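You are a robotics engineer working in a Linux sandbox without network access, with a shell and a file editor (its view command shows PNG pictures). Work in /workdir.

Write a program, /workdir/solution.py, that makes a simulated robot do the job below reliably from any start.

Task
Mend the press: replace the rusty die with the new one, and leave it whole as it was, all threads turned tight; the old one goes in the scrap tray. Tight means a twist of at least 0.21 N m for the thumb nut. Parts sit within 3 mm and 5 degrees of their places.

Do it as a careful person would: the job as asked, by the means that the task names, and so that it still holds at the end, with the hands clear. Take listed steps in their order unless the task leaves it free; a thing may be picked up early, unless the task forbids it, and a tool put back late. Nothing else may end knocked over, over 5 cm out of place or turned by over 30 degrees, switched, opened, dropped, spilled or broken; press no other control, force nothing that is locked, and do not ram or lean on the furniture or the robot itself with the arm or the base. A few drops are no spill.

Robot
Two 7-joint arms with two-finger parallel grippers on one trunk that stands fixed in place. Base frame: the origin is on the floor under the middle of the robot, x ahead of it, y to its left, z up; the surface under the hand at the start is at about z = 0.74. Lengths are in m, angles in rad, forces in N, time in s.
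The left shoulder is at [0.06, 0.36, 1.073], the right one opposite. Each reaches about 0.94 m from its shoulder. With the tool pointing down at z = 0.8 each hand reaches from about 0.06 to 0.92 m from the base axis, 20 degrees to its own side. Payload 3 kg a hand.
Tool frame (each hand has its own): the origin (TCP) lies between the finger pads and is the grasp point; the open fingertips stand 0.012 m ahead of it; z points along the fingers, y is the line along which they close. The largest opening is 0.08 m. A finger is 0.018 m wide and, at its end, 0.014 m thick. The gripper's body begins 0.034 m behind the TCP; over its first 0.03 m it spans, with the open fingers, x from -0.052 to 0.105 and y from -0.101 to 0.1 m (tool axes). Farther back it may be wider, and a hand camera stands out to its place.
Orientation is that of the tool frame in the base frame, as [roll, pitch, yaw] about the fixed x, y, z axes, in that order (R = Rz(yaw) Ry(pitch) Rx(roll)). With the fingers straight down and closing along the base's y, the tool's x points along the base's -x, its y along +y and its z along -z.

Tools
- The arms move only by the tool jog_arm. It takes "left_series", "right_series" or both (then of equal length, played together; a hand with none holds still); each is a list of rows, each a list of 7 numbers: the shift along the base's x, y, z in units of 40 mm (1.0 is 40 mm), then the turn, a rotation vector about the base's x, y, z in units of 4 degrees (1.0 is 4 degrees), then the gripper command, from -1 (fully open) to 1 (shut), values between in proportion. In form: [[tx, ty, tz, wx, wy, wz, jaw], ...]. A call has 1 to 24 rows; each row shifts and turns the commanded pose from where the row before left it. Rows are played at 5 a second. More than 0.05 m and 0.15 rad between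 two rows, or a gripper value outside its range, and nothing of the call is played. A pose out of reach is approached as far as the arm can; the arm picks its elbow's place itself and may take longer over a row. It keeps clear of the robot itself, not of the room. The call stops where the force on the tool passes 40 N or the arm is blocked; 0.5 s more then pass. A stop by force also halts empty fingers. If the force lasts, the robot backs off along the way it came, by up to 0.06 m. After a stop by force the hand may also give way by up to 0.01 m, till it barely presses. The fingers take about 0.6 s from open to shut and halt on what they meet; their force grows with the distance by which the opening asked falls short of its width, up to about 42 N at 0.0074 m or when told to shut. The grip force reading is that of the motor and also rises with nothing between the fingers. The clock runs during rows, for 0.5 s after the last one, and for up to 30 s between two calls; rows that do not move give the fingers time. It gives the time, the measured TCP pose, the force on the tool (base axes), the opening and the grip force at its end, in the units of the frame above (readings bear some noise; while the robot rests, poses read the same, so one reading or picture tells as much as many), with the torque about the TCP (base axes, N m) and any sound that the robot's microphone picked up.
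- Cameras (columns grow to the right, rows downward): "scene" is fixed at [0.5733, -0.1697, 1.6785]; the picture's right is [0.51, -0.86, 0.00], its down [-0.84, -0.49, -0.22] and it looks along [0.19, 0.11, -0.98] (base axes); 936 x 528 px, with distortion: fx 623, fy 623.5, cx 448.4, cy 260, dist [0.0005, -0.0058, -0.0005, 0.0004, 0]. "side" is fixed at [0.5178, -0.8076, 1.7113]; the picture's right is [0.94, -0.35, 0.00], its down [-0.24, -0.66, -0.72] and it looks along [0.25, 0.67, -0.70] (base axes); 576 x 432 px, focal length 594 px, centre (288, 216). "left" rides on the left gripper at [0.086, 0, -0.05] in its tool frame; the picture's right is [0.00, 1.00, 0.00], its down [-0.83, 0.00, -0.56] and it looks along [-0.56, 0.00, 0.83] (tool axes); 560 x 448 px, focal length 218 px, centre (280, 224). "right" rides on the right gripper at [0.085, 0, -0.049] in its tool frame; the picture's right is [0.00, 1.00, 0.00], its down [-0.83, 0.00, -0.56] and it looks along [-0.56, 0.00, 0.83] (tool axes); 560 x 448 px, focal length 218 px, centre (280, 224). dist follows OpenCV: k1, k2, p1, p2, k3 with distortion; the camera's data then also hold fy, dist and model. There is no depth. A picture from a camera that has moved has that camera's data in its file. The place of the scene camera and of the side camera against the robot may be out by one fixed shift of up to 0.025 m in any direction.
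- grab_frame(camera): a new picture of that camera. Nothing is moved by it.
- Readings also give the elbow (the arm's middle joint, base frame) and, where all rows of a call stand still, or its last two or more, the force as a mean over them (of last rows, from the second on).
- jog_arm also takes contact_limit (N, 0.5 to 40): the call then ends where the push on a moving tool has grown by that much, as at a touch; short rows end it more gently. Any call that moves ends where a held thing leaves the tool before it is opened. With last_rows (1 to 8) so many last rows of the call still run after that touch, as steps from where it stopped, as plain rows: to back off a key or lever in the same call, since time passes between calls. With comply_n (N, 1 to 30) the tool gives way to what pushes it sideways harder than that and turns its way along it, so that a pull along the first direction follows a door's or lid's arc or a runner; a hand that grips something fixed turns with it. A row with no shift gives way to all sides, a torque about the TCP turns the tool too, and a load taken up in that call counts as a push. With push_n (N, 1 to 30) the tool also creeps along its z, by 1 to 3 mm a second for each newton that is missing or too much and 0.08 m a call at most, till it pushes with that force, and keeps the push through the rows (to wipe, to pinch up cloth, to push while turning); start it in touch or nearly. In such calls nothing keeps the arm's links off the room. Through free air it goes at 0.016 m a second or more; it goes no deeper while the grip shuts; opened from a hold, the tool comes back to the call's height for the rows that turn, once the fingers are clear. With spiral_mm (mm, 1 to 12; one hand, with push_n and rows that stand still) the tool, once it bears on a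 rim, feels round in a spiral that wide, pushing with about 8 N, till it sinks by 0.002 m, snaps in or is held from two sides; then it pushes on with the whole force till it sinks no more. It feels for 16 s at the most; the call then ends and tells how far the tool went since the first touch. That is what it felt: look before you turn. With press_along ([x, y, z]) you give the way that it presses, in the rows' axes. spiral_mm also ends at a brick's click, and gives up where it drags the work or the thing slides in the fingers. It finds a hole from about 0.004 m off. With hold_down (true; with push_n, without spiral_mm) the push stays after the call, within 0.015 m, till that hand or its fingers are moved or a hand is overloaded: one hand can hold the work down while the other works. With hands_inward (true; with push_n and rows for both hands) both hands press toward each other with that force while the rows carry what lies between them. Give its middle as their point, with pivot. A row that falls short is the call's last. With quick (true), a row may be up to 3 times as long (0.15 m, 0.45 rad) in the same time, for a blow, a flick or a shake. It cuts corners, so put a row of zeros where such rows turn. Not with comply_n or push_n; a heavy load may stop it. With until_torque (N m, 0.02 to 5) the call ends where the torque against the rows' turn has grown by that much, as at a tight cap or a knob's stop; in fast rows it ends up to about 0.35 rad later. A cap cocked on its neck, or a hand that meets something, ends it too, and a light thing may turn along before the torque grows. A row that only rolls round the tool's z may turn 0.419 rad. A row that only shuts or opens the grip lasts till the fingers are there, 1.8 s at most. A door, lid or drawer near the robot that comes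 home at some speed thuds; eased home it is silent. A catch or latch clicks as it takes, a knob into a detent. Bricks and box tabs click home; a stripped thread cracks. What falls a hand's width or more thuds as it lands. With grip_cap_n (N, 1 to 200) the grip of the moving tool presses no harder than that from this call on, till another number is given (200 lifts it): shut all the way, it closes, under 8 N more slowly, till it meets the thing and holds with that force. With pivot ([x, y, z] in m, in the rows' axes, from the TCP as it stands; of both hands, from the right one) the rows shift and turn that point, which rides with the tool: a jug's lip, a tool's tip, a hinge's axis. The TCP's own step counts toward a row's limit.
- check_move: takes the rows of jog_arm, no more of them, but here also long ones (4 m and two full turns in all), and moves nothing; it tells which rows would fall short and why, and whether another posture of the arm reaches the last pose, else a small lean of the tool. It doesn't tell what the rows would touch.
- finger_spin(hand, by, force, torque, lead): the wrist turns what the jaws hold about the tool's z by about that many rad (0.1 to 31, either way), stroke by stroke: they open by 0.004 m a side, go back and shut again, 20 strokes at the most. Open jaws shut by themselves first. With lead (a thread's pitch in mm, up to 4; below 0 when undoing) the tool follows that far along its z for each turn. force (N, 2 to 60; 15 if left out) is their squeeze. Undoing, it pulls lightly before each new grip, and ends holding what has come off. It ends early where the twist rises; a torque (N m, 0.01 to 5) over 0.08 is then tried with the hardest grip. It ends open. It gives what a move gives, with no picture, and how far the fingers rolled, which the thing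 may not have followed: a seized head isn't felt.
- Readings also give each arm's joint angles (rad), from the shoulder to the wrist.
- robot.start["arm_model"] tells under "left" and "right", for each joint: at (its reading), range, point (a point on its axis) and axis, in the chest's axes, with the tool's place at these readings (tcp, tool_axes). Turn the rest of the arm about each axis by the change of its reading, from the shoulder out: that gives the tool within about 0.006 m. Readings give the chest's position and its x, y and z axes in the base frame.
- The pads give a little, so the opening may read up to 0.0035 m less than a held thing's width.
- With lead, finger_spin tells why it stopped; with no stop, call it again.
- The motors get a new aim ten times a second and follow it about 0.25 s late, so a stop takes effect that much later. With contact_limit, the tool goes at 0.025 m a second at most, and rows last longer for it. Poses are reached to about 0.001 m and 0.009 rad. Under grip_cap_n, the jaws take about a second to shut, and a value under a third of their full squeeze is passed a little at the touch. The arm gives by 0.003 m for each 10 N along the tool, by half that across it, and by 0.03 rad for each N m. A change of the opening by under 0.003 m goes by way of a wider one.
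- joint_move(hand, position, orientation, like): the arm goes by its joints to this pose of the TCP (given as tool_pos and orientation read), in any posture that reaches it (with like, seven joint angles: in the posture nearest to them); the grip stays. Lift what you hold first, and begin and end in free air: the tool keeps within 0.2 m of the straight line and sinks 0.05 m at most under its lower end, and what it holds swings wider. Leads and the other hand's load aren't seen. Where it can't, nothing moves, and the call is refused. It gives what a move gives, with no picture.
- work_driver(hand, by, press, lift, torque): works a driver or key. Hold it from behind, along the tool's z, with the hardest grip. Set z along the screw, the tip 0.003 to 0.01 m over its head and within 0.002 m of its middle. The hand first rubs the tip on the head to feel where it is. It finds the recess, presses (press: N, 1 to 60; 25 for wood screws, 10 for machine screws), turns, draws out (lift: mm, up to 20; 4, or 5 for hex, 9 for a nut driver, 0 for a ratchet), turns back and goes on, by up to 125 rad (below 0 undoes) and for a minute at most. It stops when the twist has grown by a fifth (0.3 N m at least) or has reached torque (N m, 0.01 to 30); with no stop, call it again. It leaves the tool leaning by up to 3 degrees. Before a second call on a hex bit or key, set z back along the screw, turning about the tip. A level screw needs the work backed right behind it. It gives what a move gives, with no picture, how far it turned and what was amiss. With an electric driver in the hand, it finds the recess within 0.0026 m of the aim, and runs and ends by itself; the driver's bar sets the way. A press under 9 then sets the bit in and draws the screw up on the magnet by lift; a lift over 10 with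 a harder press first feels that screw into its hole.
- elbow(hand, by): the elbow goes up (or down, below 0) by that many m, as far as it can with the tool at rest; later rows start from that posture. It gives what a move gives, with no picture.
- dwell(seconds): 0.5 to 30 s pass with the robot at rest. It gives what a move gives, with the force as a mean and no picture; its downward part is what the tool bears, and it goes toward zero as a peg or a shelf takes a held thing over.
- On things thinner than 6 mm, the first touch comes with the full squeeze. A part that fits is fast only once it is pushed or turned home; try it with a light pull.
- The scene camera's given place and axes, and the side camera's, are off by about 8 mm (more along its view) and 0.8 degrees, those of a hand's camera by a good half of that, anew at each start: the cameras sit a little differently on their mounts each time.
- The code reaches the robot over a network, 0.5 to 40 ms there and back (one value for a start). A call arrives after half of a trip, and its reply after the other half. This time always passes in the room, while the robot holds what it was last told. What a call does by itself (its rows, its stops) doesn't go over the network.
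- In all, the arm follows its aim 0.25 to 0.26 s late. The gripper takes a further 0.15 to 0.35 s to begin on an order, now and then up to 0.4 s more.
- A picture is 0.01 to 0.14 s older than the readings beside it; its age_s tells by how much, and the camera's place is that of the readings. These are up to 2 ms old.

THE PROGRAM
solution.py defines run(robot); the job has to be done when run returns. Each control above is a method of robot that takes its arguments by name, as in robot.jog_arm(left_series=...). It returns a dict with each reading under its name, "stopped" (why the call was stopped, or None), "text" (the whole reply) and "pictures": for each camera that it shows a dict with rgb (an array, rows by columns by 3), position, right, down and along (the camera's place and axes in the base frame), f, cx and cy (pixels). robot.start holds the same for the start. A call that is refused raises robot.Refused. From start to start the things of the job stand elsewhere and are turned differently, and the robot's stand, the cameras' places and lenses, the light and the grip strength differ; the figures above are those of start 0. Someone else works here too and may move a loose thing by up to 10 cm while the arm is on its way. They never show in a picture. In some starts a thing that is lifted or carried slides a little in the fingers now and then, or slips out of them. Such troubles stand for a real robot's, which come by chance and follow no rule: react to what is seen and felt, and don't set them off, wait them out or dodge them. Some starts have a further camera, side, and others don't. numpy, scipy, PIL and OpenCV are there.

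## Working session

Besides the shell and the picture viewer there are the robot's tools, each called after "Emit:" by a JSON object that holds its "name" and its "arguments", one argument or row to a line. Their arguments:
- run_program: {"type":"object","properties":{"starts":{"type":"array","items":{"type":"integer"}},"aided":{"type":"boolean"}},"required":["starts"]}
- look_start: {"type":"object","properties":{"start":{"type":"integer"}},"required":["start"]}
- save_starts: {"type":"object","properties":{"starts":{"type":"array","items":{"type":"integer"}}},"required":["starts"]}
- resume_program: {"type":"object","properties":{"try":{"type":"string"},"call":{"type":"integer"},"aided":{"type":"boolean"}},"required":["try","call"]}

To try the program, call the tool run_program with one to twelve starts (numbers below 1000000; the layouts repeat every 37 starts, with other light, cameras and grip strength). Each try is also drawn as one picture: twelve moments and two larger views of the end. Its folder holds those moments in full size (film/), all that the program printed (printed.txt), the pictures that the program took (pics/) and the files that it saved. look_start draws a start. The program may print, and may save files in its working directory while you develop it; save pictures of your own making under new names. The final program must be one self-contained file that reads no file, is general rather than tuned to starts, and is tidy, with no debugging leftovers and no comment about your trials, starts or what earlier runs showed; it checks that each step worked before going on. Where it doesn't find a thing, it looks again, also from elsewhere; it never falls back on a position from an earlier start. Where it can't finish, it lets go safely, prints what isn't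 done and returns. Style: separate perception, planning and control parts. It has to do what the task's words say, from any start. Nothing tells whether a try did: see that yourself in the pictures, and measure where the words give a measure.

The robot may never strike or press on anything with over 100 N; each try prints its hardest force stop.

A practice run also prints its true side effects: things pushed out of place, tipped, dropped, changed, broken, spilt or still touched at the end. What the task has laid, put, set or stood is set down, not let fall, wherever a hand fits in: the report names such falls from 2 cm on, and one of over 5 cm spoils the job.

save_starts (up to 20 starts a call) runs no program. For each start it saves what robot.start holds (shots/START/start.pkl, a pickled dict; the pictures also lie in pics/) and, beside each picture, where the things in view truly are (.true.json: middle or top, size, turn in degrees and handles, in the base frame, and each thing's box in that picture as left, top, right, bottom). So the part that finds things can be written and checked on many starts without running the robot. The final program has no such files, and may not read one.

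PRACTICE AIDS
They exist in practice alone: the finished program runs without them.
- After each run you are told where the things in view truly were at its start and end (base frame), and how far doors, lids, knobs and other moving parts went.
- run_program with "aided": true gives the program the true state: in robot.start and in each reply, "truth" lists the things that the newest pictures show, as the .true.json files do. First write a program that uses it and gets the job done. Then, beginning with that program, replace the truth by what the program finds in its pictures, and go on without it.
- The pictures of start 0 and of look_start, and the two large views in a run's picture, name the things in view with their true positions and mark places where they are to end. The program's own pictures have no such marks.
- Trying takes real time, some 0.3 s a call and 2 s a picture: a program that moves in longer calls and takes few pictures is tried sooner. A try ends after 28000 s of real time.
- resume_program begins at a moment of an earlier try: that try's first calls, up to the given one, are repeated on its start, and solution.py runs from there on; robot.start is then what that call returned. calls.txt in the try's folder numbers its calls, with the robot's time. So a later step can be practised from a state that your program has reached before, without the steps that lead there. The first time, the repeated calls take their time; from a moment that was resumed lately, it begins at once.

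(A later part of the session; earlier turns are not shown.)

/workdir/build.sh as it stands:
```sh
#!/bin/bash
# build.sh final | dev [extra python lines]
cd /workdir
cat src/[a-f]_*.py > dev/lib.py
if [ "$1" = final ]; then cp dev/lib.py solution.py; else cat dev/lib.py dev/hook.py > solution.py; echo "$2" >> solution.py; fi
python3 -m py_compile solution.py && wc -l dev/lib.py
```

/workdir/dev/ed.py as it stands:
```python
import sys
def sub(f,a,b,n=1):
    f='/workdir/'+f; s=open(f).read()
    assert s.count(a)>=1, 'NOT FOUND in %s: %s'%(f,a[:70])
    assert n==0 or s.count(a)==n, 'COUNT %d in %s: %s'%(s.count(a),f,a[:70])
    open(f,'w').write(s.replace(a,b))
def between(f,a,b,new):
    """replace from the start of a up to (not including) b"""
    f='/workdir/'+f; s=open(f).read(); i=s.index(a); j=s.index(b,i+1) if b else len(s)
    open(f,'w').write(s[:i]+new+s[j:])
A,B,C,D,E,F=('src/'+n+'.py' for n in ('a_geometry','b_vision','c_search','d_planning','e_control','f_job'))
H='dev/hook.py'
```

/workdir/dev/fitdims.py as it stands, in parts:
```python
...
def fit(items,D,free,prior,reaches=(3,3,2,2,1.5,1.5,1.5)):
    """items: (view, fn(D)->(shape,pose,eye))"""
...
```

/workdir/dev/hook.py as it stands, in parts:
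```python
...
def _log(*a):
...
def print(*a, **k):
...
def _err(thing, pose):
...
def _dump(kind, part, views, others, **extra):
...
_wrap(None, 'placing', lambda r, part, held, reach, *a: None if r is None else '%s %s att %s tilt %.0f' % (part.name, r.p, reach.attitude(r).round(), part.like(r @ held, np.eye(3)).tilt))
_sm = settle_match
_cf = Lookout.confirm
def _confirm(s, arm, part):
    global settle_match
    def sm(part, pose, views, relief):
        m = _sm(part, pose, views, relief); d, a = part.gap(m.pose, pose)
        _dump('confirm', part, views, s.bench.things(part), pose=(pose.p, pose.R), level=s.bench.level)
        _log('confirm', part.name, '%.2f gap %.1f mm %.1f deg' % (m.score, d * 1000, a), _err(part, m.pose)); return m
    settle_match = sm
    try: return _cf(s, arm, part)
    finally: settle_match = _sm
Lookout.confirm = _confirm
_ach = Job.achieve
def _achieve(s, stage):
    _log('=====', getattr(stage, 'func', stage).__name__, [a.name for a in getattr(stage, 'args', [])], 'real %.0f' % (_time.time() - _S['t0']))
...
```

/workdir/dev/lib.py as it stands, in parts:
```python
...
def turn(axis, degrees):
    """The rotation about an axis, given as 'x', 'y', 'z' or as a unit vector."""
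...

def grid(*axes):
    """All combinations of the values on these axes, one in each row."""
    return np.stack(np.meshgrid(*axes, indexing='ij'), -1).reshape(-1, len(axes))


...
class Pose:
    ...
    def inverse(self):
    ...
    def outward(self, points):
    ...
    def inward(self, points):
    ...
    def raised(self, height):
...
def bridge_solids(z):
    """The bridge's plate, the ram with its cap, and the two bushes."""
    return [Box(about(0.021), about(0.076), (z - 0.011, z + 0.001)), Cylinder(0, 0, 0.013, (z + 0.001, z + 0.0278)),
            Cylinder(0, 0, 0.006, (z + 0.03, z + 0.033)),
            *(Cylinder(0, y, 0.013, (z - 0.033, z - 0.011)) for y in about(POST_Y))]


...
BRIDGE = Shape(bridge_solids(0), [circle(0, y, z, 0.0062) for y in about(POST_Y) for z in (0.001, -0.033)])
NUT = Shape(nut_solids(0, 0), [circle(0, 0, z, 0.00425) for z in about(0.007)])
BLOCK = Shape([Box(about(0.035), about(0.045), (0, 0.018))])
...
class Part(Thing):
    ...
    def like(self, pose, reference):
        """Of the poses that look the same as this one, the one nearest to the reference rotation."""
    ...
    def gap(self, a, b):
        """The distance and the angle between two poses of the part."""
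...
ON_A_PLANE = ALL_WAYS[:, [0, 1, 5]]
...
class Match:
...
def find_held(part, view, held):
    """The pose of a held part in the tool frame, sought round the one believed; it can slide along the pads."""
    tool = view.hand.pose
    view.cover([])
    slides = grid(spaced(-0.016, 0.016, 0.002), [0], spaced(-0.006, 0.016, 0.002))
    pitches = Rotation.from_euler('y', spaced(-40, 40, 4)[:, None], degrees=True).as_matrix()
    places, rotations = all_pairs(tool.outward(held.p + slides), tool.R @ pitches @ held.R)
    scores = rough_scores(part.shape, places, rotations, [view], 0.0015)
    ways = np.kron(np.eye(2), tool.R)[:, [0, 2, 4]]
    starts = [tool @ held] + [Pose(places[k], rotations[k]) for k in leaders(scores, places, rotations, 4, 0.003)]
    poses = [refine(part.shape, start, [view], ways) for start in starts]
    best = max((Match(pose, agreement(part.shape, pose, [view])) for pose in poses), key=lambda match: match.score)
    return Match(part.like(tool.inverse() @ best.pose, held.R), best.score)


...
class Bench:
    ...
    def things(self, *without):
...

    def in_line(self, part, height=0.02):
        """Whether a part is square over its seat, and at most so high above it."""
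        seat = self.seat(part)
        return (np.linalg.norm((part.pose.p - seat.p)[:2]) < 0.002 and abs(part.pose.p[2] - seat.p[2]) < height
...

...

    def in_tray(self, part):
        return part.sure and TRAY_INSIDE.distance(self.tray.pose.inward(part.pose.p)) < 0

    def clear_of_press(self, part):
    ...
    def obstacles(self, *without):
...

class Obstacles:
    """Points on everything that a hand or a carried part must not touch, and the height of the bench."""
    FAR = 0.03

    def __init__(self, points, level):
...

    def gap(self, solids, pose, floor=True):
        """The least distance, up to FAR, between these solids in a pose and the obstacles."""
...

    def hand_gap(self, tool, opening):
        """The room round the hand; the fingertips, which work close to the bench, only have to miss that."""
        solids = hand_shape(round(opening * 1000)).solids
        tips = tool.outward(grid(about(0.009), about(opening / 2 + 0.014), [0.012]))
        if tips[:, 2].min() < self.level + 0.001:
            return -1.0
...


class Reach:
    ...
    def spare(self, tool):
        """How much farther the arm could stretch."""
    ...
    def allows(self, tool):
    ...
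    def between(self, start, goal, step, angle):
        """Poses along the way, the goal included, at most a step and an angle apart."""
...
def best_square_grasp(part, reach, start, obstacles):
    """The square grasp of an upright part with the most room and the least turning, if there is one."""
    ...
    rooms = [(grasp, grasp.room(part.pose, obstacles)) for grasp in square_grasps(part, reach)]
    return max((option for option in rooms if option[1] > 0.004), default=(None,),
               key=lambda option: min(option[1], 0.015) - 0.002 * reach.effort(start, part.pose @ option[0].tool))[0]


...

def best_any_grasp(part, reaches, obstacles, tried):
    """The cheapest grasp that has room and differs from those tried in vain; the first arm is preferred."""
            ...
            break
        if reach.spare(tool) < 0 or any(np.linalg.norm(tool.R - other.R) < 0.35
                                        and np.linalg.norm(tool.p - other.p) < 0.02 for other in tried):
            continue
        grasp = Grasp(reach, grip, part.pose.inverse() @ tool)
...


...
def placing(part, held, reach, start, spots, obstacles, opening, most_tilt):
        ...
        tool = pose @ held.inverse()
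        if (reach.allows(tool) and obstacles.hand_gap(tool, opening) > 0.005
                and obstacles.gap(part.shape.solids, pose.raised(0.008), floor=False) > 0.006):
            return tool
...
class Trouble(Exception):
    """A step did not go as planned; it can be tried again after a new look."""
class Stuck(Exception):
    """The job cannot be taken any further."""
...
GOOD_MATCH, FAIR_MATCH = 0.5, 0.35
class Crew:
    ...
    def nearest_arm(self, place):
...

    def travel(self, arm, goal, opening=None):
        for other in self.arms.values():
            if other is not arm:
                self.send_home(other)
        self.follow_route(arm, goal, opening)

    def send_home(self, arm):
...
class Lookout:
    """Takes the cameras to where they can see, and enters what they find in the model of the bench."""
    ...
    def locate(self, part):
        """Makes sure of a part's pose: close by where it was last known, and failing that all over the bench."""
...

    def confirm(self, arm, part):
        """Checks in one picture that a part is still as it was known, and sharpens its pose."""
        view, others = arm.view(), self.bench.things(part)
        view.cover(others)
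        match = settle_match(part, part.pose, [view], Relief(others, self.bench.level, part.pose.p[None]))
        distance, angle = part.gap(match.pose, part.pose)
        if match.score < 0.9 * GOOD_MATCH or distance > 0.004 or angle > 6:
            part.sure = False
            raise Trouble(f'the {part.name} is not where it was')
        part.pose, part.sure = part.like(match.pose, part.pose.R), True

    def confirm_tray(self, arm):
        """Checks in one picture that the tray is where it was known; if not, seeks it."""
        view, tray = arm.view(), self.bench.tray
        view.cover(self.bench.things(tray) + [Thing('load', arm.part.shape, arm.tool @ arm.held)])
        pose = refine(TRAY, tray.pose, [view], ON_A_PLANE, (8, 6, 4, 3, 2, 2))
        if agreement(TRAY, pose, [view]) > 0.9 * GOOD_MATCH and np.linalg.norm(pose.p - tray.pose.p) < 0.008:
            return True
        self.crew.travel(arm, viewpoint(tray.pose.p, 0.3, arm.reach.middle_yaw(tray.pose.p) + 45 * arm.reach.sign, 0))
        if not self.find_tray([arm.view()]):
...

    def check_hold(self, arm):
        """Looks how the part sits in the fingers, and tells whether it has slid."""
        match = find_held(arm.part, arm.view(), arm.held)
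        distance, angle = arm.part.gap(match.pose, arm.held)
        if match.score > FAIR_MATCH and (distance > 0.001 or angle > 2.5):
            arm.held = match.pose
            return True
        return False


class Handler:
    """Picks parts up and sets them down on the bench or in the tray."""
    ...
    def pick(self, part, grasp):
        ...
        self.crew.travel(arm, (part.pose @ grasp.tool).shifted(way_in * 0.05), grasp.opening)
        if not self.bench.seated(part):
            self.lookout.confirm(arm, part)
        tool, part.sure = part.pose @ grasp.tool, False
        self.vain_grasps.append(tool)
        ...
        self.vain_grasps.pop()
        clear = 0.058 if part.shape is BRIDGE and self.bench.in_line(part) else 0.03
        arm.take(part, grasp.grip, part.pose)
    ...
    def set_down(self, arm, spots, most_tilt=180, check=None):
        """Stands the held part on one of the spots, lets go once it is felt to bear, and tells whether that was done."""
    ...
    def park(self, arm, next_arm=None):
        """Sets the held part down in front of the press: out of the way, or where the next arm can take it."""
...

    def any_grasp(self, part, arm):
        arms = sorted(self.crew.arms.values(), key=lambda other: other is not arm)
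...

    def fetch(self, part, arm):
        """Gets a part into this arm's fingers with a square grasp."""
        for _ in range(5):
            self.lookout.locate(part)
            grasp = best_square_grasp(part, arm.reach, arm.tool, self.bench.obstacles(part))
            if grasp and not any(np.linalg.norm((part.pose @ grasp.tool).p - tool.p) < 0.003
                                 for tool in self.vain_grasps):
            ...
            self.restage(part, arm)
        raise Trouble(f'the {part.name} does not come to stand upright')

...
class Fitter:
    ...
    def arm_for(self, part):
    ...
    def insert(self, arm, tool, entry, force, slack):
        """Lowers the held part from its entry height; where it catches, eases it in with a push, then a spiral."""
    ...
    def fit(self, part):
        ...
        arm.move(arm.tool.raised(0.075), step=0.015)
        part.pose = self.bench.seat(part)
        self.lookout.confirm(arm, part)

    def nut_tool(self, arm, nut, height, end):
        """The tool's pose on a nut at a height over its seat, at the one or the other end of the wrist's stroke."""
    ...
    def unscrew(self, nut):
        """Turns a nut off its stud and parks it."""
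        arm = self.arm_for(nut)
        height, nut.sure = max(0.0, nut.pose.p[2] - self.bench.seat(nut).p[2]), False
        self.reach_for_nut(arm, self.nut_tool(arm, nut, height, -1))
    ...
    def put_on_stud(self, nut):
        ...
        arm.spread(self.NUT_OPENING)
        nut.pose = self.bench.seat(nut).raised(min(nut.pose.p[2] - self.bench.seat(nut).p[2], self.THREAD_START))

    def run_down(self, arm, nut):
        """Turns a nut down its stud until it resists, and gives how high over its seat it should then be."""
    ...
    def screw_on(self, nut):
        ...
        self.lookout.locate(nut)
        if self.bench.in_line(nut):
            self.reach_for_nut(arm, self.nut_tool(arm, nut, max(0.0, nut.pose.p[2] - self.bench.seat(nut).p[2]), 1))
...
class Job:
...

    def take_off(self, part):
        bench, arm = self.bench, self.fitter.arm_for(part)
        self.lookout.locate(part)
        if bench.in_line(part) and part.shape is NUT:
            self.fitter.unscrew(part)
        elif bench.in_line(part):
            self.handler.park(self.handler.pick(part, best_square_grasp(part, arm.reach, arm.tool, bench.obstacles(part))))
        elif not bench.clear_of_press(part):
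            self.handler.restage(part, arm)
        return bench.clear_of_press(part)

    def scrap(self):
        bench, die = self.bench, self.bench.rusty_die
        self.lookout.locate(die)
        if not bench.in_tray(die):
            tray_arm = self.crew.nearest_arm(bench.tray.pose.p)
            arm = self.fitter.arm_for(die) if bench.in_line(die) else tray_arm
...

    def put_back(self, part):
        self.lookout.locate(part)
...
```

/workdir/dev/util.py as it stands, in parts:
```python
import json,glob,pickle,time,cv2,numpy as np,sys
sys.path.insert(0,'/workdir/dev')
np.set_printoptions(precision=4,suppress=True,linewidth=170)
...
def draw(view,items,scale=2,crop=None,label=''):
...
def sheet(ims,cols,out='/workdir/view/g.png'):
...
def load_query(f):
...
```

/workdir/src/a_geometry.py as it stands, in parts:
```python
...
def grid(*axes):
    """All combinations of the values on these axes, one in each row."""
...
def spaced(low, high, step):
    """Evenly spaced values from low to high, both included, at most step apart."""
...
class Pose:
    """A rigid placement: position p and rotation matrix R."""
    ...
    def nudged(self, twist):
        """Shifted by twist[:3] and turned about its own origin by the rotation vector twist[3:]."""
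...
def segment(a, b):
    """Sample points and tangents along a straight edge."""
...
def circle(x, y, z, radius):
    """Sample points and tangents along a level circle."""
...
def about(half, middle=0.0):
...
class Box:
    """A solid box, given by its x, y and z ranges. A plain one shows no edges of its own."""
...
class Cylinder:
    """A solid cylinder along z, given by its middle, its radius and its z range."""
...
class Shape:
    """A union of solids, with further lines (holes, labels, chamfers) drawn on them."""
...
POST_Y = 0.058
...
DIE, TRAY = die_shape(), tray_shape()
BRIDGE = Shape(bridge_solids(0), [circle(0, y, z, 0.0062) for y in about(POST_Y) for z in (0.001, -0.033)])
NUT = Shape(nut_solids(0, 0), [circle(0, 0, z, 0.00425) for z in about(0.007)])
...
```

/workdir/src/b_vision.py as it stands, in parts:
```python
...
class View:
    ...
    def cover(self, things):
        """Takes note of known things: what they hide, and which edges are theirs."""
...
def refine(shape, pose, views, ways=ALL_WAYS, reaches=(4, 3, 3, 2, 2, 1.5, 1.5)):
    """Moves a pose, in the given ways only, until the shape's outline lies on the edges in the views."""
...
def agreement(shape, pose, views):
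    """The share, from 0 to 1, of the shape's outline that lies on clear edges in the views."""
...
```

```bash
cd /workdir && cat > dev/t7.py <<'E'
from util import *
ims=[]
for f in sys.argv[1:]:
    q=load_query(f); v=q['views'][0]; held=Pose(*q['held']); m=find_held(q['part'],v,held); sh=q['part'].shape
    print(f,held.p*1000,'%.2f %.2f'%(agreement(sh,v.hand.pose@held,[v]),m.score),(m.pose.p-held.p)*1000)
    ims.append(draw(v,[(sh,v.hand.pose@held),(sh,v.hand.pose@m.pose)],*((2,500) if sh is BRIDGE else (4,500)),label=f[-14:]))
sheet(ims,4)
E
python3 dev/t7.py runs/018_start1/q*held.pkl runs/018_start12/q*held.pkl && echo OK
```

```text
runs/018_start1/q0071_held.pkl [0.049  0.     6.9998] 0.65 0.65 [-0.8489  0.      0.4921]
runs/018_start1/q0126_held.pkl [ 0. -0.  7.] 0.12 0.57 [0.1075 0.     1.2853]
runs/018_start1/q0139_held.pkl [0.205  0.     4.0759] 0.35 0.43 [-0.3501  0.     -1.7835]
runs/018_start1/q0156_held.pkl [-0.1238  0.     11.6377] 0.11 0.30 [-7.6592  0.      7.9448]
runs/018_start1/q0170_held.pkl [-3.2579  0.     12.4491] 0.40 0.40 [-0.8292  0.      0.4106]
runs/018_start1/q0192_held.pkl [-3.8514  0.     12.6694] 0.23 0.38 [-4.6407 -0.      3.9636]
runs/018_start1/q0217_held.pkl [-0.8493  0.      3.7761] 0.42 0.43 [0.1212 0.     0.4151]
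runs/018_start1/q0230_held.pkl [0.0732 0.     6.475 ] 0.48 0.50 [-2.6199  0.      1.813 ]
runs/018_start1/q0297_held.pkl [ 0.2796 -0.      6.8495] 0.30 0.57 [-2.7244  0.      0.9128]
runs/018_start12/q0075_held.pkl [0. 0. 7.] 0.19 0.66 [0.3017 0.     0.862 ]
runs/018_start12/q0131_held.pkl [-0.014   0.      6.9999] 0.32 0.44 [ 1.5948 -0.     -1.444 ]
OK
```

View /workdir/view/g.png

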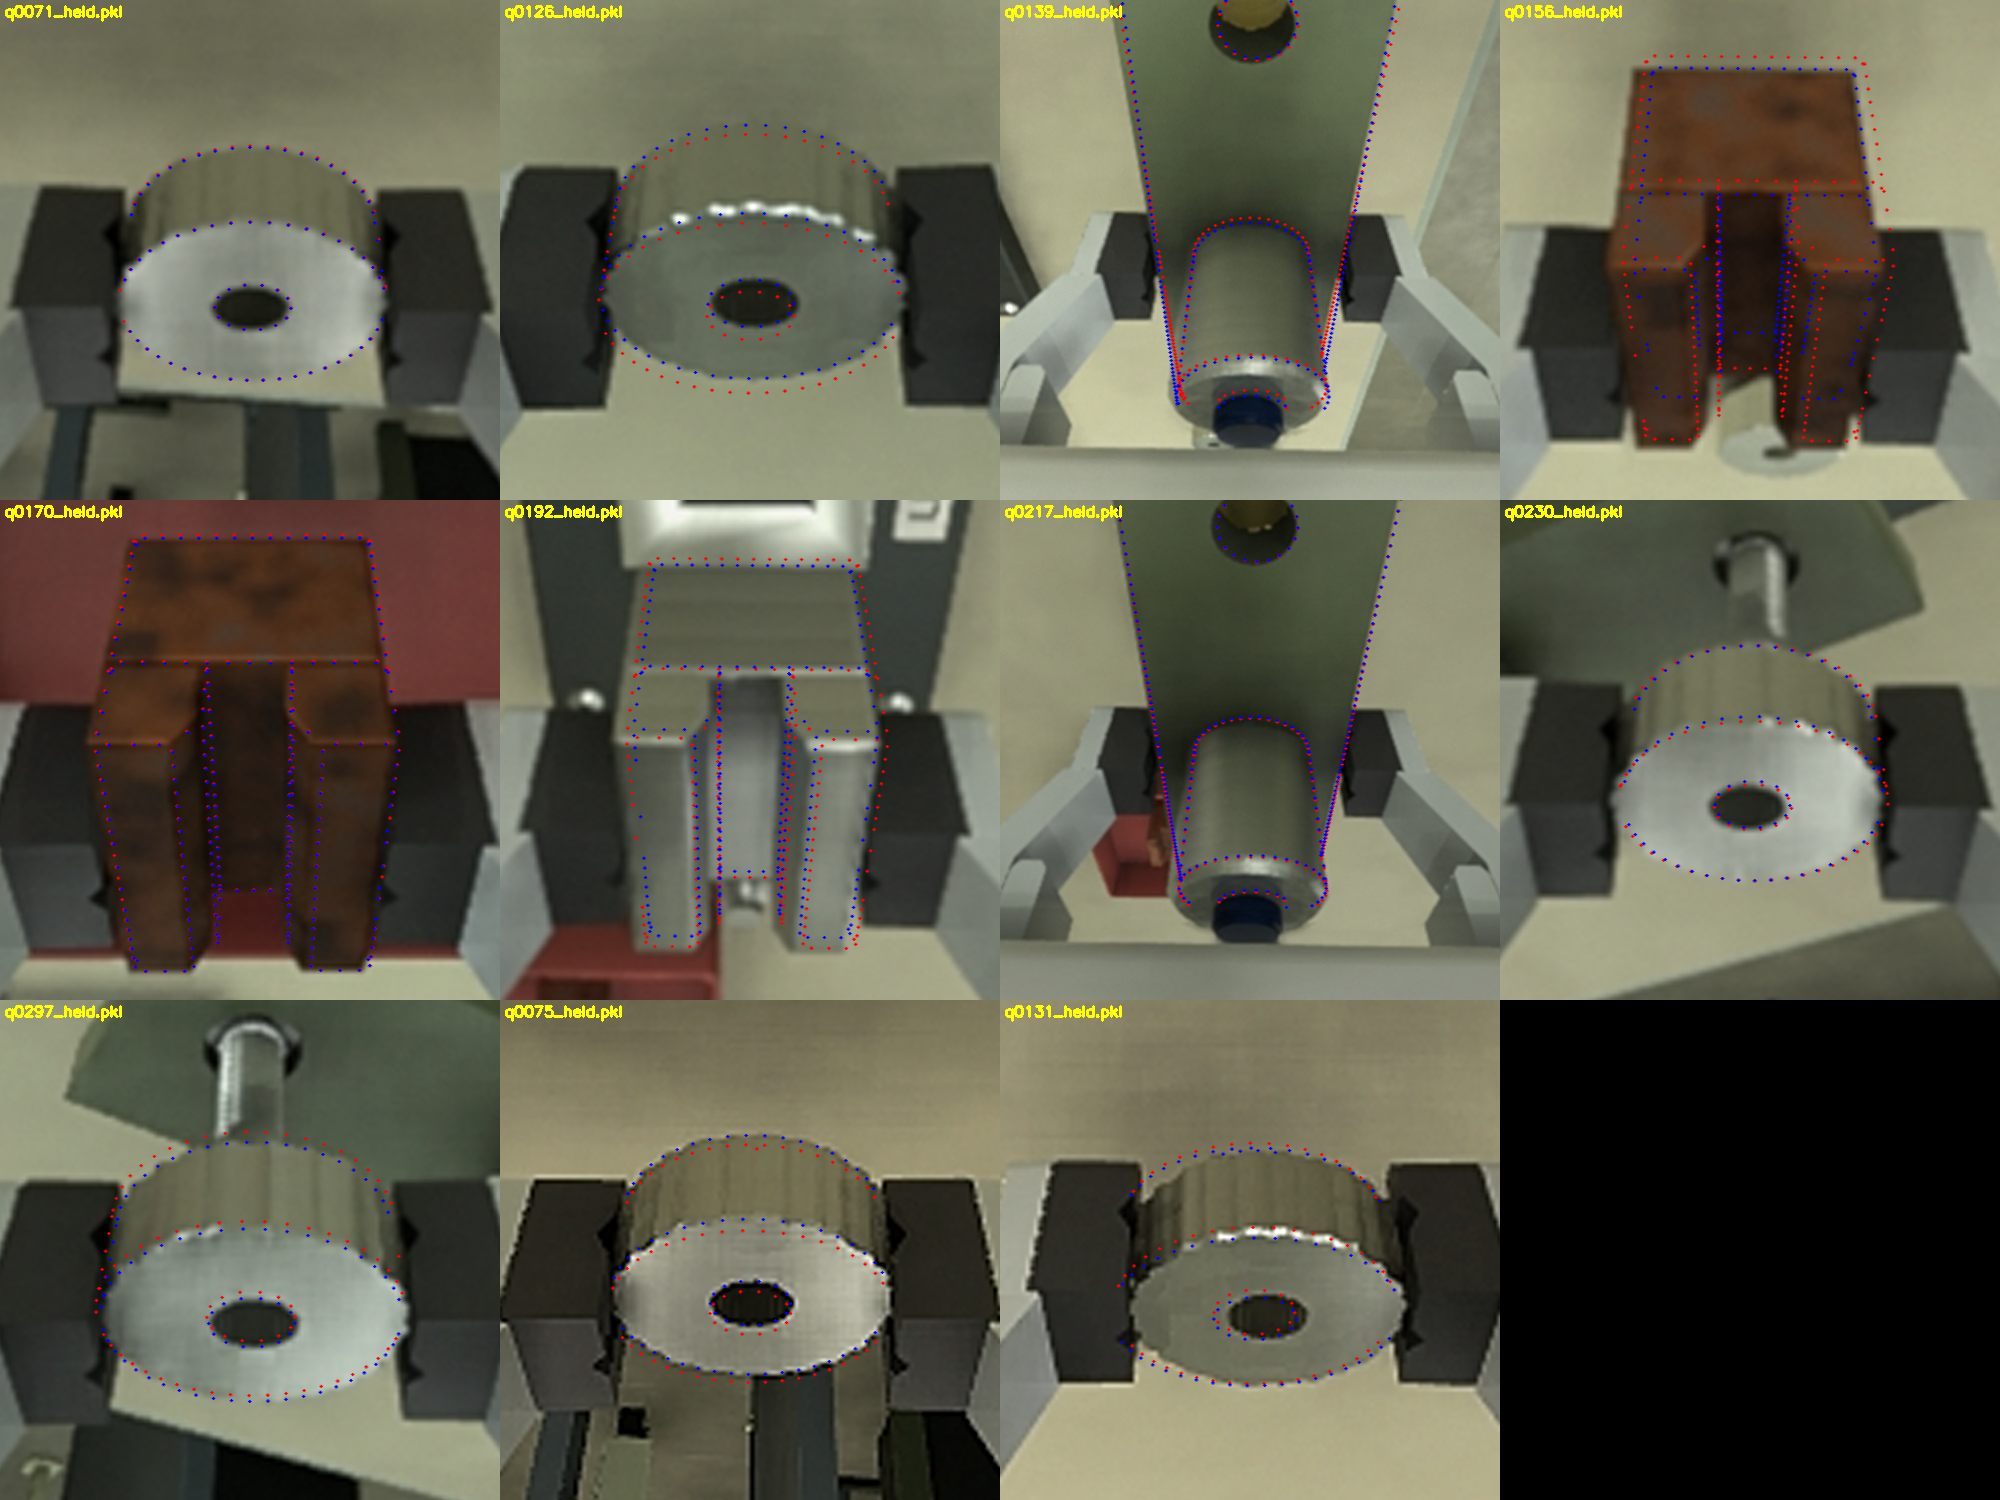

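```bash
cd /workdir && cat > /tmp/e.py <<'X'
import sys; sys.path.insert(0,'/workdir/dev')
from ed import *
sub(C,"slides = grid(spaced(-0.016, 0.016, 0.002), [0], spaced(-0.006, 0.016, 0.002))","slides = grid(spaced(-0.016, 0.016, 0.002), [-0.001, 0, 0.001], spaced(-0.006, 0.016, 0.002))")
sub(C,"[:, [0, 2, 4]]","[:, [0, 1, 2, 4]]")
sub(A,"circle(0, y, z, 0.0062)","circle(0, y, z, 0.007)")
X
python3 /tmp/e.py; ./build.sh dev ""; python3 dev/t7.py runs/018_start1/q*held.pkl runs/018_start12/q*held.pkl; cat > dev/t8.py <<'E'
from fitdims import *
def die(d):
    ribs = [Box((s * d['g'], s * d['w']), about(d['l']), (d['z1'], d['z2']), plain=True) for s in (-1, 1)]
    profile = [(d['g'], d['z1']), (d['g'], d['zc']), (d['c'], d['z2']), (d['w'], d['z2']), (d['w'], d['z1'])]
    marks = []
    for side in (-1, 1):
        marks += [segment((side * x, -d['l'], z), (side * x, d['l'], z)) for x, z in profile[:-1]]
        marks += [segment((side * a[0], y, a[1]), (side * b[0], y, b[1])) for a, b in zip(profile, profile[1:]) for y in about(d['l'])]
    return Shape([Box(about(d['w']), about(d['l']), (d['z0'], d['z1'])), *ribs], marks)
def nut(d): return Shape([Cylinder(0,0,d['r'],(d['n0'],.007)),Cylinder(0,0,.009,(-.007,d['n0']))],[circle(0,0,.007,d['h'])])
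def bridge(d): return Shape([Box(about(d['bx']), about(.076), (-.011, .001)), Cylinder(0, 0, d['kr'], (0.001, d['kz'])),Cylinder(0, 0, d['dr'], (d['d0'], d['d1'])),*(Cylinder(0, y, 0.013, (- 0.033, - 0.011)) for y in about(POST_Y))],[circle(0,y,.001,d['h']) for y in about(POST_Y)])
for S,fn,D,fixed in ((DIE,die,dict(g=.004,w=.013,l=.02,z0=-.0135,z1=.0045,z2=.0135,zc=.011,c=.0065),('z2','l')),(NUT,nut,dict(r=.0148,n0=-.003,h=.00425),()),(BRIDGE,bridge,dict(bx=.021,kr=.013,kz=.0278,dr=.006,d0=.03,d1=.033,h=.007),('bx',))):
    items=[]; dims=list(D)
    for k,f in enumerate(sorted(glob.glob('runs/018_start*/q*_held.pkl')+glob.glob('runs/018_start*/q*_confirm.pkl'))):
        q=load_query(f)
        if q['part'].shape is not S: continue
        v=q['views'][0]
        if 'held' in q: po=v.hand.pose@find_held(q['part'],v,Pose(*q['held'])).pose; v._c=1
        else: v.cover(q['others']); v._c=1; po=refine(S,Pose(*q['pose']),[v])
        c='V%d_'%k
        for i in range(6): D[c+str(i)]=0.
        g=lambda d,v=v,c=c,po=po,e=v.eye:(fn(d),po.nudged(np.array([d[c+str(i)] for i in range(6)])),e); g.uses=set(dims)|{c+str(i) for i in range(6)}
        items.append((v,g))
    fit(items,D,[k for k in D if k not in fixed],lambda k:0.001 if k[0]!='V' or k[-1] in '012' else 0.01,(2,2,2,1.5,1.5))
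E
python3 dev/t8.py | sed 's/V[0-9]*_[0-9] [^ ]* *//g'
```

```text
1786 dev/lib.py
runs/018_start1/q0071_held.pkl [0.049  0.     6.9998] 0.65 0.66 [-0.7056 -0.1469  0.38  ]
runs/018_start1/q0126_held.pkl [ 0. -0.  7.] 0.12 0.64 [0.948  0.4015 0.7748]
runs/018_start1/q0139_held.pkl [0.205  0.     4.0759] 0.35 0.58 [ 0.2597 -0.9087 -0.9411]
runs/018_start1/q0156_held.pkl [-0.1238  0.     11.6377] 0.11 0.55 [-1.1379 -1.3489 -0.6479]
runs/018_start1/q0170_held.pkl [-3.2579  0.     12.4491] 0.40 0.54 [-0.0925 -0.5633 -0.0542]
runs/018_start1/q0192_held.pkl [-3.8514  0.     12.6694] 0.23 0.73 [-0.0541 -1.1524 -0.7795]
runs/018_start1/q0217_held.pkl [-0.8493  0.      3.7761] 0.42 0.57 [ 0.1847 -0.5396  0.0227]
runs/018_start1/q0230_held.pkl [0.0732 0.     6.475 ] 0.48 0.56 [-0.6943 -0.6011  0.5599]
runs/018_start1/q0297_held.pkl [ 0.2796 -0.      6.8495] 0.30 0.61 [-2.1884  0.3819  0.5857]
runs/018_start12/q0075_held.pkl [0. 0. 7.] 0.19 0.70 [0.52   0.2152 0.7421]
runs/018_start12/q0131_held.pkl [-0.014   0.      6.9999] 0.32 0.66 [-2.4374  1.5954  0.9896]
rms 0.452 w 0.576
rms 0.434 w 0.592
rms 0.43 w 0.597
rms 0.379 w 0.54
rms 0.381 w 0.539
g 4.03(4.00)±0.04  w 13.06(13.00)±0.05  z0 -13.03(-13.50)±0.21  z1 4.44(4.50)±0.13  zc 10.42(11.00)±0.47  c 6.41(6.50)±0.05  
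rms 0.424 w 0.59
rms 0.421 w 0.592
rms 0.421 w 0.592
rms 0.367 w 0.537
rms 0.365 w 0.537
r 14.81(14.80)±0.04  n0 -3.00(-3.00)±1.00  h 4.15(4.25)±0.06  
rms 0.507 w 0.565
rms 0.441 w 0.62
rms 0.426 w 0.635
rms 0.356 w 0.586
rms 0.347 w 0.593
kr 13.63(13.00)±0.06  kz 27.82(27.80)±0.11  dr 5.75(6.00)±0.12  d0 30.00(30.00)±0.14  d1 32.44(33.00)±0.25  h 6.47(7.00)±0.05  
```

```bash
cd /workdir && awk -F'[][ ]' '$2>=226 && $2<=288' runs/018_start1/moves.txt | cut -c1-260; cat runs/018_start1/printed.txt | tail -5
```

```text
[226 428.7] jog_arm r 8 {'contact_limit': 5} [0.6402, -0.2686, 0.7543] [0.2, -0.1, 0.3] [0.01, -0.03, 0.0] 0.0421 0.0 
[227 430.3] jog_arm r 1 {'grip_cap_n': 40} [0.64, -0.2685, 0.7536] [-0.3, -1.0, -0.3] [-0.02, 0.0, 0.03] 0.0291 35.0 
[228 431.7] jog_arm r 4  [0.6399, -0.2687, 0.7835] [0.0, -0.6, -0.3] [0.0, 0.0, -0.01] 0.0291 34.9 
[229 435.6] jog_arm r 16  [0.7688, -0.0723, 0.8464] [-0.1, -0.3, -0.1] [0.0, 0.0, 0.02] 0.0291 34.7 
[231 436.5] jog_arm r 1  [0.7706, -0.0738, 0.8439] [-0.1, -0.2, -0.4] [-0.01, -0.03, 0.0] 0.0291 35.3 
[232 437.8] jog_arm r 4 {'contact_limit': 5} [0.7707, -0.0743, 0.8389] [0.3, -0.3, 0.5] [0.01, -0.01, 0.0] 0.0291 34.9 stopped in row 4 (right hand): the force on the tool changed by as much as was asked; the commanded pose now lies on the row's line, as far a
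[233 440.7] jog_arm r 12 {'push_n': 5, 'comply_n': 2} [0.7705, -0.0736, 0.8389] [-0.7, -0.6, 3.7] [0.01, 0.04, 0.04] 0.0291 34.5 
[234 444.9] jog_arm r 3 {'push_n': 5, 'spiral_mm': 4} [0.7677, -0.073, 0.829] [0.2, -0.7, 0.3] [0.02, 0.02, 0.01] 0.0291 34.9 the right tool went since the first touch: [-0.003, 0.0007, -0.0097] | stopped in row 3 (right hand): it sank and bears again, or is h
[235 446.4] dwell r 0 {'seconds': 1.0} [0.7677, -0.073, 0.829] [0.2, -0.8, 0.0] [0.03, 0.03, 0.01] 0.0291 34.2 
[236 447.5] jog_arm r 1  [0.7676, -0.0729, 0.829] [0.1, 0.7, -1.3] [0.04, 0.01, 0.02] 0.0415 0.1 
[237 448.7] jog_arm r 3  [0.7679, -0.0735, 0.8292] [-0.5, 0.2, -0.1] [0.04, -0.02, 0.03] 0.0415 0.1 
[238 449.5] jog_arm r 1  [0.7685, -0.0727, 0.8271] [0.8, 0.1, 0.2] [-0.01, 0.01, -0.02] 0.0415 0.1 
[239 451.1] jog_arm r 1 {'grip_cap_n': 20} [0.7688, -0.0731, 0.8273] [0.1, -0.5, 0.2] [0.0, -0.01, -0.01] 0.0296 20.8 
[240 454.1] jog_arm r 12 {'quick': True, 'until_torque': 0.12} [0.7676, -0.0728, 0.8265] [0.0, 0.4, 0.2] [-0.01, 0.03, 0.02] 0.0292 20.5 
[241 455.7] jog_arm r 1  [0.7676, -0.0728, 0.8265] [-0.2, -0.9, 1.0] [0.0, 0.0, 0.02] 0.0413 0.1 
[242 458.6] jog_arm r 12  [0.7685, -0.0722, 0.826] [0.1, -0.1, 0.4] [-0.02, -0.01, -0.01] 0.0413 0.0 
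[243 460.4] jog_arm r 1 {'grip_cap_n': 20} [0.7685, -0.0728, 0.8262] [0.4, -1.3, -0.9] [0.03, -0.03, 0.0] 0.0294 17.8 
[244 463.4] jog_arm r 12 {'quick': True, 'until_torque': 0.12} [0.7679, -0.0725, 0.8251] [-3.0, -3.0, 0.7] [0.0, -0.04, -0.02] 0.0294 17.1 
[245 464.1] jog_arm r 1  [0.7679, -0.0725, 0.8251] [2.4, 0.5, -5.8] [0.01, -0.08, -0.05] 0.0294 17.2 
[246 464.9] jog_arm r 1  [0.7679, -0.0725, 0.8251] [-0.6, -1.1, -0.6] [0.0, -0.03, 0.0] 0.0294 17.0 
[247 466.3] jog_arm r 1  [0.7678, -0.0725, 0.825] [-0.1, 0.1, 0.0] [-0.04, -0.01, -0.01] 0.0403 0.1 
[248 469.2] jog_arm r 12  [0.7678, -0.072, 0.8244] [0.0, 0.3, -1.0] [-0.04, -0.03, 0.0] 0.0403 0.0 
[249 469.9] jog_arm r 1  [0.769, -0.0733, 0.8263] [-0.1, 0.6, 0.9] [-0.01, 0.0, -0.01] 0.0403 0.1 
[250 472.0] jog_arm r 1 {'grip_cap_n': 20} [0.7689, -0.073, 0.8264] [-0.2, 2.9, -0.4] [-0.04, 0.01, -0.07] 0.0288 17.3 
[251 474.9] jog_arm r 12 {'quick': True, 'until_torque': 0.12} [0.7677, -0.0723, 0.8254] [-3.6, 1.1, 0.6] [-0.01, -0.03, -0.04] 0.0288 17.4 
[252 476.7] jog_arm r 1  [0.7677, -0.0723, 0.8253] [0.2, -0.3, 0.8] [0.01, -0.06, 0.03] 0.0409 0.0 
[253 479.7] jog_arm r 12  [0.7694, -0.0735, 0.8253] [0.1, 1.0, -1.0] [-0.02, -0.05, -0.02] 0.0409 0.1 
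[254 480.4] jog_arm r 1  [0.7684, -0.0725, 0.8249] [-0.5, 0.1, 1.1] [0.01, 0.01, 0.01] 0.0409 0.1 
[255 482.1] jog_arm r 1 {'grip_cap_n': 20} [0.7688, -0.0728, 0.8248] [-1.0, 0.1, 0.5] [-0.02, 0.02, 0.03] 0.0293 17.0 
[256 485.6] jog_arm r 12 {'quick': True, 'until_torque': 0.12} [0.7678, -0.0728, 0.8238] [-2.5, 0.9, 1.4] [-0.03, -0.04, -0.01] 0.0294 20.7 
[257 486.7] jog_arm r 1  [0.7687, -0.0734, 0.8238] [0.4, -1.0, -0.2] [0.0, -0.01, -0.01] 0.0413 0.0 
[258 489.6] jog_arm r 12  [0.7678, -0.0728, 0.8233] [-0.5, -0.4, 0.2] [-0.02, 0.0, -0.01] 0.0413 0.1 
[259 491.5] jog_arm r 1 {'grip_cap_n': 20} [0.7681, -0.0733, 0.8232] [-0.5, 0.1, -0.2] [-0.02, -0.01, 0.01] 0.0299 17.8 
[260 494.4] jog_arm r 12 {'quick': True, 'until_torque': 0.12} [0.7681, -0.0733, 0.8225] [-4.5, -3.1, 0.4] [0.01, -0.04, 0.0] 0.0299 17.2 
[261 496.0] jog_arm r 1  [0.7681, -0.0733, 0.8224] [-0.2, 0.4, -0.4] [0.0, 0.01, 0.01] 0.0404 0.1 
[262 498.9] jog_arm r 12  [0.7687, -0.0726, 0.8223] [-0.2, -0.1, 0.1] [0.01, 0.02, -0.02] 0.0404 0.0 
[263 500.9] jog_arm r 1 {'grip_cap_n': 20} [0.7687, -0.0729, 0.8221] [0.6, 0.1, -0.5] [0.01, -0.05, -0.01] 0.0292 17.5 
[264 503.9] jog_arm r 12 {'quick': True, 'until_torque': 0.12} [0.7677, -0.0725, 0.8211] [1.5, -0.9, 0.5] [-0.01, 0.14, 0.05] 0.0292 17.1 
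[265 505.3] jog_arm r 1  [0.7677, -0.0725, 0.8211] [-0.1, -0.7, -0.7] [0.02, 0.02, 0.01] 0.0409 0.1 
[266 508.2] jog_arm r 12  [0.7683, -0.0726, 0.8205] [-0.2, 0.2, -0.7] [-0.03, 0.02, 0.0] 0.0406 0.1 
[267 508.9] jog_arm r 1  [0.7683, -0.0727, 0.8224] [0.1, 0.4, 0.2] [0.02, -0.03, -0.01] 0.0407 0.2 
[268 510.3] jog_arm r 1 {'grip_cap_n': 20} [0.7687, -0.0732, 0.8223] [0.4, 0.5, -0.3] [0.0, 0.02, 0.02] 0.0298 17.1 
[269 513.2] jog_arm r 12 {'quick': True, 'until_torque': 0.12} [0.7681, -0.0737, 0.8215] [-3.9, -2.3, 1.1] [0.09, -0.07, -0.03] 0.0289 19.6 
[270 514.8] jog_arm r 1  [0.7681, -0.0737, 0.8215] [-0.3, 0.3, -0.1] [0.01, -0.02, 0.0] 0.0414 0.1 
[271 517.8] jog_arm r 12  [0.768, -0.0729, 0.8215] [-0.3, 0.0, 1.0] [-0.01, 0.03, 0.0] 0.0414 0.1 
[272 519.6] jog_arm r 1 {'grip_cap_n': 20} [0.7681, -0.0731, 0.8215] [0.5, 0.6, 0.5] [-0.04, 0.0, 0.01] 0.0296 17.1 
[273 522.2] jog_arm r 12 {'quick': True, 'until_torque': 0.12} [0.7695, -0.0735, 0.8206] [4.6, 0.0, -0.4] [-0.01, 0.06, 0.03] 0.0288 18.9 stopped in row 11 (right hand): the torque grew by the amount asked; the commanded pose is now the measured one
[274 523.6] jog_arm r 1  [0.7687, -0.0727, 0.8205] [0.5, -0.5, -0.3] [0.0, 0.0, 0.0] 0.0409 0.0 
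[275 526.3] jog_arm r 10  [0.768, -0.0734, 0.8204] [0.4, 0.6, -0.5] [0.04, 0.03, -0.01] 0.0409 0.1 
[276 527.0] jog_arm r 1  [0.7693, -0.0725, 0.8223] [-0.2, -0.1, -0.4] [-0.03, 0.0, 0.01] 0.0409 0.0 
[277 528.2] jog_arm r 1 {'grip_cap_n': 32} [0.7693, -0.0726, 0.8224] [0.2, -0.5, 0.5] [-0.02, -0.01, -0.03] 0.029 35.3 
[278 529.5] jog_arm r 4  [0.7694, -0.073, 0.8224] [-0.3, -0.9, 0.4] [-0.02, 0.04, 0.0] 0.0284 35.0 
[279 530.8] jog_arm r 4  [0.7693, -0.0735, 0.8224] [1.8, -0.9, -0.1] [0.03, -0.05, 0.36] 0.0284 35.3 
[280 532.2] jog_arm r 4  [0.769, -0.0738, 0.8224] [-2.1, -2.7, 0.3] [-0.04, 0.08, 0.31] 0.0291 35.1 
[281 533.6] jog_arm r 4  [0.7694, -0.0742, 0.8223] [-2.0, -5.4, -0.1] [0.17, -0.12, 0.02] 0.0286 35.2 
[282 534.9] jog_arm r 4  [0.7688, -0.0741, 0.8224] [-2.9, -4.2, 0.4] [0.14, -0.23, 0.27] 0.0292 34.8 
[283 536.2] jog_arm r 4  [0.7682, -0.0737, 0.8222] [-6.8, -4.9, 2.5] [0.01, 0.1, 0.12] 0.0287 35.2 
[284 537.6] jog_arm r 4  [0.7679, -0.0717, 0.8222] [-3.0, 0.3, 0.6] [0.05, 0.05, 0.31] 0.0293 34.8 
[285 538.9] jog_arm r 4  [0.7684, -0.0719, 0.8222] [-3.9, -0.3, -0.6] [-0.02, -0.15, 0.15] 0.0287 35.2 
[286 540.0] jog_arm r 1  [0.7693, -0.0726, 0.8224] [-0.3, 0.1, 0.2] [0.01, 0.01, 0.0] 0.0406 0.1 
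[287 541.3] jog_arm r 4  [0.7695, -0.0735, 0.8719] [-0.8, 0.6, -0.4] [0.0, 0.02, 0.05] 0.0406 0.1 
Trouble: the left thumb nut is not where it was.
Trouble: the left arm was stopped on its way.
Trouble: the left thumb nut slipped out of the fingers.
Trouble: the left thumb nut is not where it was.
Stopped, because the left thumb nut lies where no hand can take it. Not done: screw the left thumb nut on tight.
```

```bash
cd /workdir && cat > /tmp/e.py <<'X'
import sys; sys.path.insert(0,'/workdir/dev')
from ed import *
sub(A,"circle(0, y, z, 0.007)","circle(0, y, z, 0.0065)")
sub(A,"Cylinder(0, 0, 0.013, (z + 0.001, z + 0.0278))","Cylinder(0, 0, 0.0134, (z + 0.001, z + 0.0276))")
sub(A,"[circle(0, 0, z, 0.00425) for","[circle(0, 0, z, 0.0042) for")
sub(A,'''def grid(*axes):''','''def shrunk(value, by):
    """A value brought nearer to zero by so much, but not past it."""
    return value - np.clip(value, -by, by)


def grid(*axes):''')
sub(C,'''    return Match(part.like(tool.inverse() @ best.pose, held.R), best.score)
''','''    found = part.like(tool.inverse() @ best.pose, held.R)
    sight = held.p - tool.inward(view.eye.p)
    sight /= np.linalg.norm(sight)
    depth = (found.p - held.p) @ sight          # one picture tells this and the pitch only roughly
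    pitch = Rotation.from_matrix(found.R @ held.R.T).as_rotvec(degrees=True)[1]
    return Match(Pose(found.p + sight * (shrunk(depth, 0.0025) - depth), turn('y', shrunk(pitch, 1.5)) @ held.R),
                 best.score)
''')
between(D,"    def in_line(","    def in_tray(",'''    def engaged(self, part):
        """Whether a part sits in or on its place in the press, all the way home or not."""
        seat = self.seat(part)
        return (np.linalg.norm((part.pose.p - seat.p)[:2]) < 0.005 and -0.005 < self.height(part) < 0.02
                and part.gap(part.pose, seat)[1] < 15)

    def height(self, part):
        """How high a part is over its seat."""
        return part.pose.p[2] - self.seat(part).p[2]

    def seated(self, part):
        distance, angle = part.gap(part.pose, self.seat(part))
        return part.sure and distance < 0.0025 and angle < (6 if part.shape is NUT else 3)

''')
sub(D,'''        tips = tool.outward(grid(about(0.009), about(opening / 2 + 0.014), [0.012]))
        if tips[:, 2].min() < self.level + 0.001:''','''        if lowest_tip(tool, opening) < self.level + 0.001:''')
sub(D,'''class Obstacles:''','''def lowest_tip(tool, opening):
    return tool.outward(grid(about(0.009), about(opening / 2 + 0.014), [0.012]))[:, 2].min()


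class Obstacles:''')
sub(D,"if option[1] > 0.004), default","if option[1] > 0.002), default")
sub(D,'''        if (reach.allows(tool) and obstacles.hand_gap(tool, opening) > 0.005
''','''        short = max(0.0, spot[2] + 0.0012 - lowest_tip(tool, opening))      # the fingertips may come down first
        tool = tool.raised(short)
        if (short < 0.008 and reach.allows(tool) and obstacles.hand_gap(tool, opening) > 0.005
''')
between(F,"    def confirm(self","    def confirm_tray",'''    def confirm(self, arm, part):
        """Tells from one picture whether a part is still about as it was known, and sharpens its pose."""
        view = arm.view()
        view.cover(self.bench.things(part))
        pose = refine(part.shape, part.pose, [view], ON_A_PLANE)
        distance, angle = part.gap(pose, part.pose)
        part.sure = agreement(part.shape, pose, [view]) > 0.9 * GOOD_MATCH and distance < 0.005 and angle < 6
        if part.sure:
            part.pose = part.like(pose, part.pose.R)
        return part.sure

    def confirm_seat(self, arm, part):
        """Looks whether a part that the hand has just left is home; in doubt, from more sides."""
        part.pose = self.bench.seat(part)
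        if not (self.confirm(arm, part) and self.bench.seated(part)):
            part.sure = False
            self.locate(part)

''')
between(F,"    def check_hold(","class Handler",'''    def check_hold(self, arm):
        """Looks how the part sits in the fingers, and tells whether it has slid."""
        match = find_held(arm.part, arm.view(), arm.held)
        if match.score < FAIR_MATCH:
            return False
        distance, angle = arm.part.gap(match.pose, arm.held)
        arm.held = match.pose
        return distance > 0.002 or angle > 2


''')
sub(F,'''        if not self.bench.seated(part):
            self.lookout.confirm(arm, part)
        tool, part.sure''','''        if not self.bench.seated(part) and not self.lookout.confirm(arm, part):
            raise Trouble(f'the {part.name} is not where it was')
        tool, part.sure''')
sub(F,"self.bench.in_line(part) else 0.03","self.bench.engaged(part) else 0.03")
between(F,"    def any_grasp(self","    def fetch(",'''    def square_grasp(self, part, arm):
        grasp = best_square_grasp(part, arm.reach, arm.tool, self.bench.obstacles(part))
        return None if grasp is None or was_tried(part.pose @ grasp.tool, self.vain_grasps) else grasp

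    def any_grasp(self, part, arm):
        """The best grasp of a part as it lies, by this arm or else by the other."""
        reaches = [arm.reach, self.crew.other(arm).reach]
        grasp = best_any_grasp(part, reaches, self.bench.obstacles(part), self.vain_grasps)
        if grasp is None and not self.vain_grasps:
            raise Stuck(f'the {part.name} lies where no hand can take it')
        if grasp is None:
            self.vain_grasps, part.sure = [], False
            raise Trouble(f'no grasp of the {part.name} has worked')
        return grasp

    def lift(self, part, arm):
        """Picks a part up, if possible squarely and with this arm, and gives the arm that has it."""
        return self.pick(part, self.square_grasp(part, arm) or self.square_grasp(part, self.crew.other(arm))
                         or self.any_grasp(part, arm))

    def discard(self, part):
        """Sets a part down in the scrap tray, or where the arm that reaches the tray can take it."""
        tray = self.bench.tray
        arm = self.lift(part, self.crew.nearest_arm(tray.pose.p))
        for _ in range(2):
            spots = list(tray.pose.outward(grid([0, -0.02, 0.02], [0, -0.035, 0.035], [0.004])))
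            most_tilt = 180 if arm is self.crew.nearest_arm(tray.pose.p) else 12
            if self.set_down(arm, spots, most_tilt, self.lookout.confirm_tray):
                self.lookout.confirm(arm, part)
                return
        self.park(arm, self.crew.nearest_arm(tray.pose.p))

''')
between(F,"            grasp = best_square_grasp(part, arm.reach, arm.tool, self.bench.obstacles(part))\n            if grasp and","        raise Trouble(f'the {part.name} does not come to stand",'''            grasp = self.square_grasp(part, arm)
            if grasp:
                self.pick(part, grasp)
                return
            self.park(self.pick(part, self.any_grasp(part, arm)), arm)
''')
sub(F,'''"""Gets a part into this arm's fingers with a square grasp."""''','''"""Gets a part into this arm's fingers with a square grasp, if need be after standing it up nearer by."""''')
sub(F,'''    def travel(self, arm, goal, opening=None):
        for other in self.arms.values():
            if other is not arm:
                self.send_home(other)
''','''    def other(self, arm):
        return self.arms['right' if arm.side == 'left' else 'left']

    def travel(self, arm, goal, opening=None):
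        self.send_home(self.other(arm))
''')
sub(D,'''def best_any_grasp(''','''def was_tried(tool, tried):
    return any(np.linalg.norm(tool.R - other.R) < 0.35 and np.linalg.norm(tool.p - other.p) < 0.01 for other in tried)


def best_any_grasp(''')
sub(D,'''        if reach.spare(tool) < 0 or any(np.linalg.norm(tool.R - other.R) < 0.35
                                        and np.linalg.norm(tool.p - other.p) < 0.02 for other in tried):
''','''        if reach.spare(tool) < 0 or was_tried(tool, tried):
''')
sub(F,'''        part.pose = self.bench.seat(part)
        self.lookout.confirm(arm, part)

    def nut_tool''','''        self.lookout.confirm_seat(arm, part)

    def nut_tool''')
sub(F,'''        nut.pose = self.bench.seat(nut)
        self.lookout.confirm(arm, nut)
''','''        self.lookout.confirm_seat(arm, nut)
''')
sub(F,"max(0.0, nut.pose.p[2] - self.bench.seat(nut).p[2])","max(0.0, self.bench.height(nut))",0)
sub(F,"min(nut.pose.p[2] - self.bench.seat(nut).p[2], self.THREAD_START)","min(self.bench.height(nut), self.THREAD_START)")
sub(F,"self.bench.in_line(nut)","self.bench.engaged(nut)")
between(F,"    def take_off(self","    def put_back(",'''    def take_off(self, part):
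        self.lookout.locate(part)
        if part.shape is NUT and self.bench.engaged(part):
            self.fitter.unscrew(part)
        elif not self.bench.clear_of_press(part):
            self.handler.park(self.handler.lift(part, self.fitter.arm_for(part)))
        return self.bench.clear_of_press(part)

    def scrap(self):
        die = self.bench.rusty_die
        self.lookout.locate(die)
        if not self.bench.in_tray(die):
            self.handler.discard(die)
        return self.bench.in_tray(die)

''')
between(H,"_sm = settle_match","_ach = Job",'''_cf = Lookout.confirm
def _confirm(s, arm, part):
    global agreement
    _ag, before = agreement, part.pose
    def ag(shape, pose, views):
        m = _ag(shape, pose, views); d, a = part.gap(pose, before)
        _dump('confirm', part, views, s.bench.things(part), pose=(before.p, before.R), level=s.bench.level)
        _log('confirm', part.name, '%.2f gap %.1f mm %.1f deg' % (m, d * 1000, a), _err(part, pose)); return m
    agreement = ag
    try: return _cf(s, arm, part)
    finally: agreement = _ag
Lookout.confirm = _confirm
''')
X
python3 /tmp/e.py; ./build.sh dev ""; python3 -m pyflakes dev/lib.py 2>&1 | head; nproc
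```

```text
1819 dev/lib.py
python3.13: No module named pyflakes
2
```

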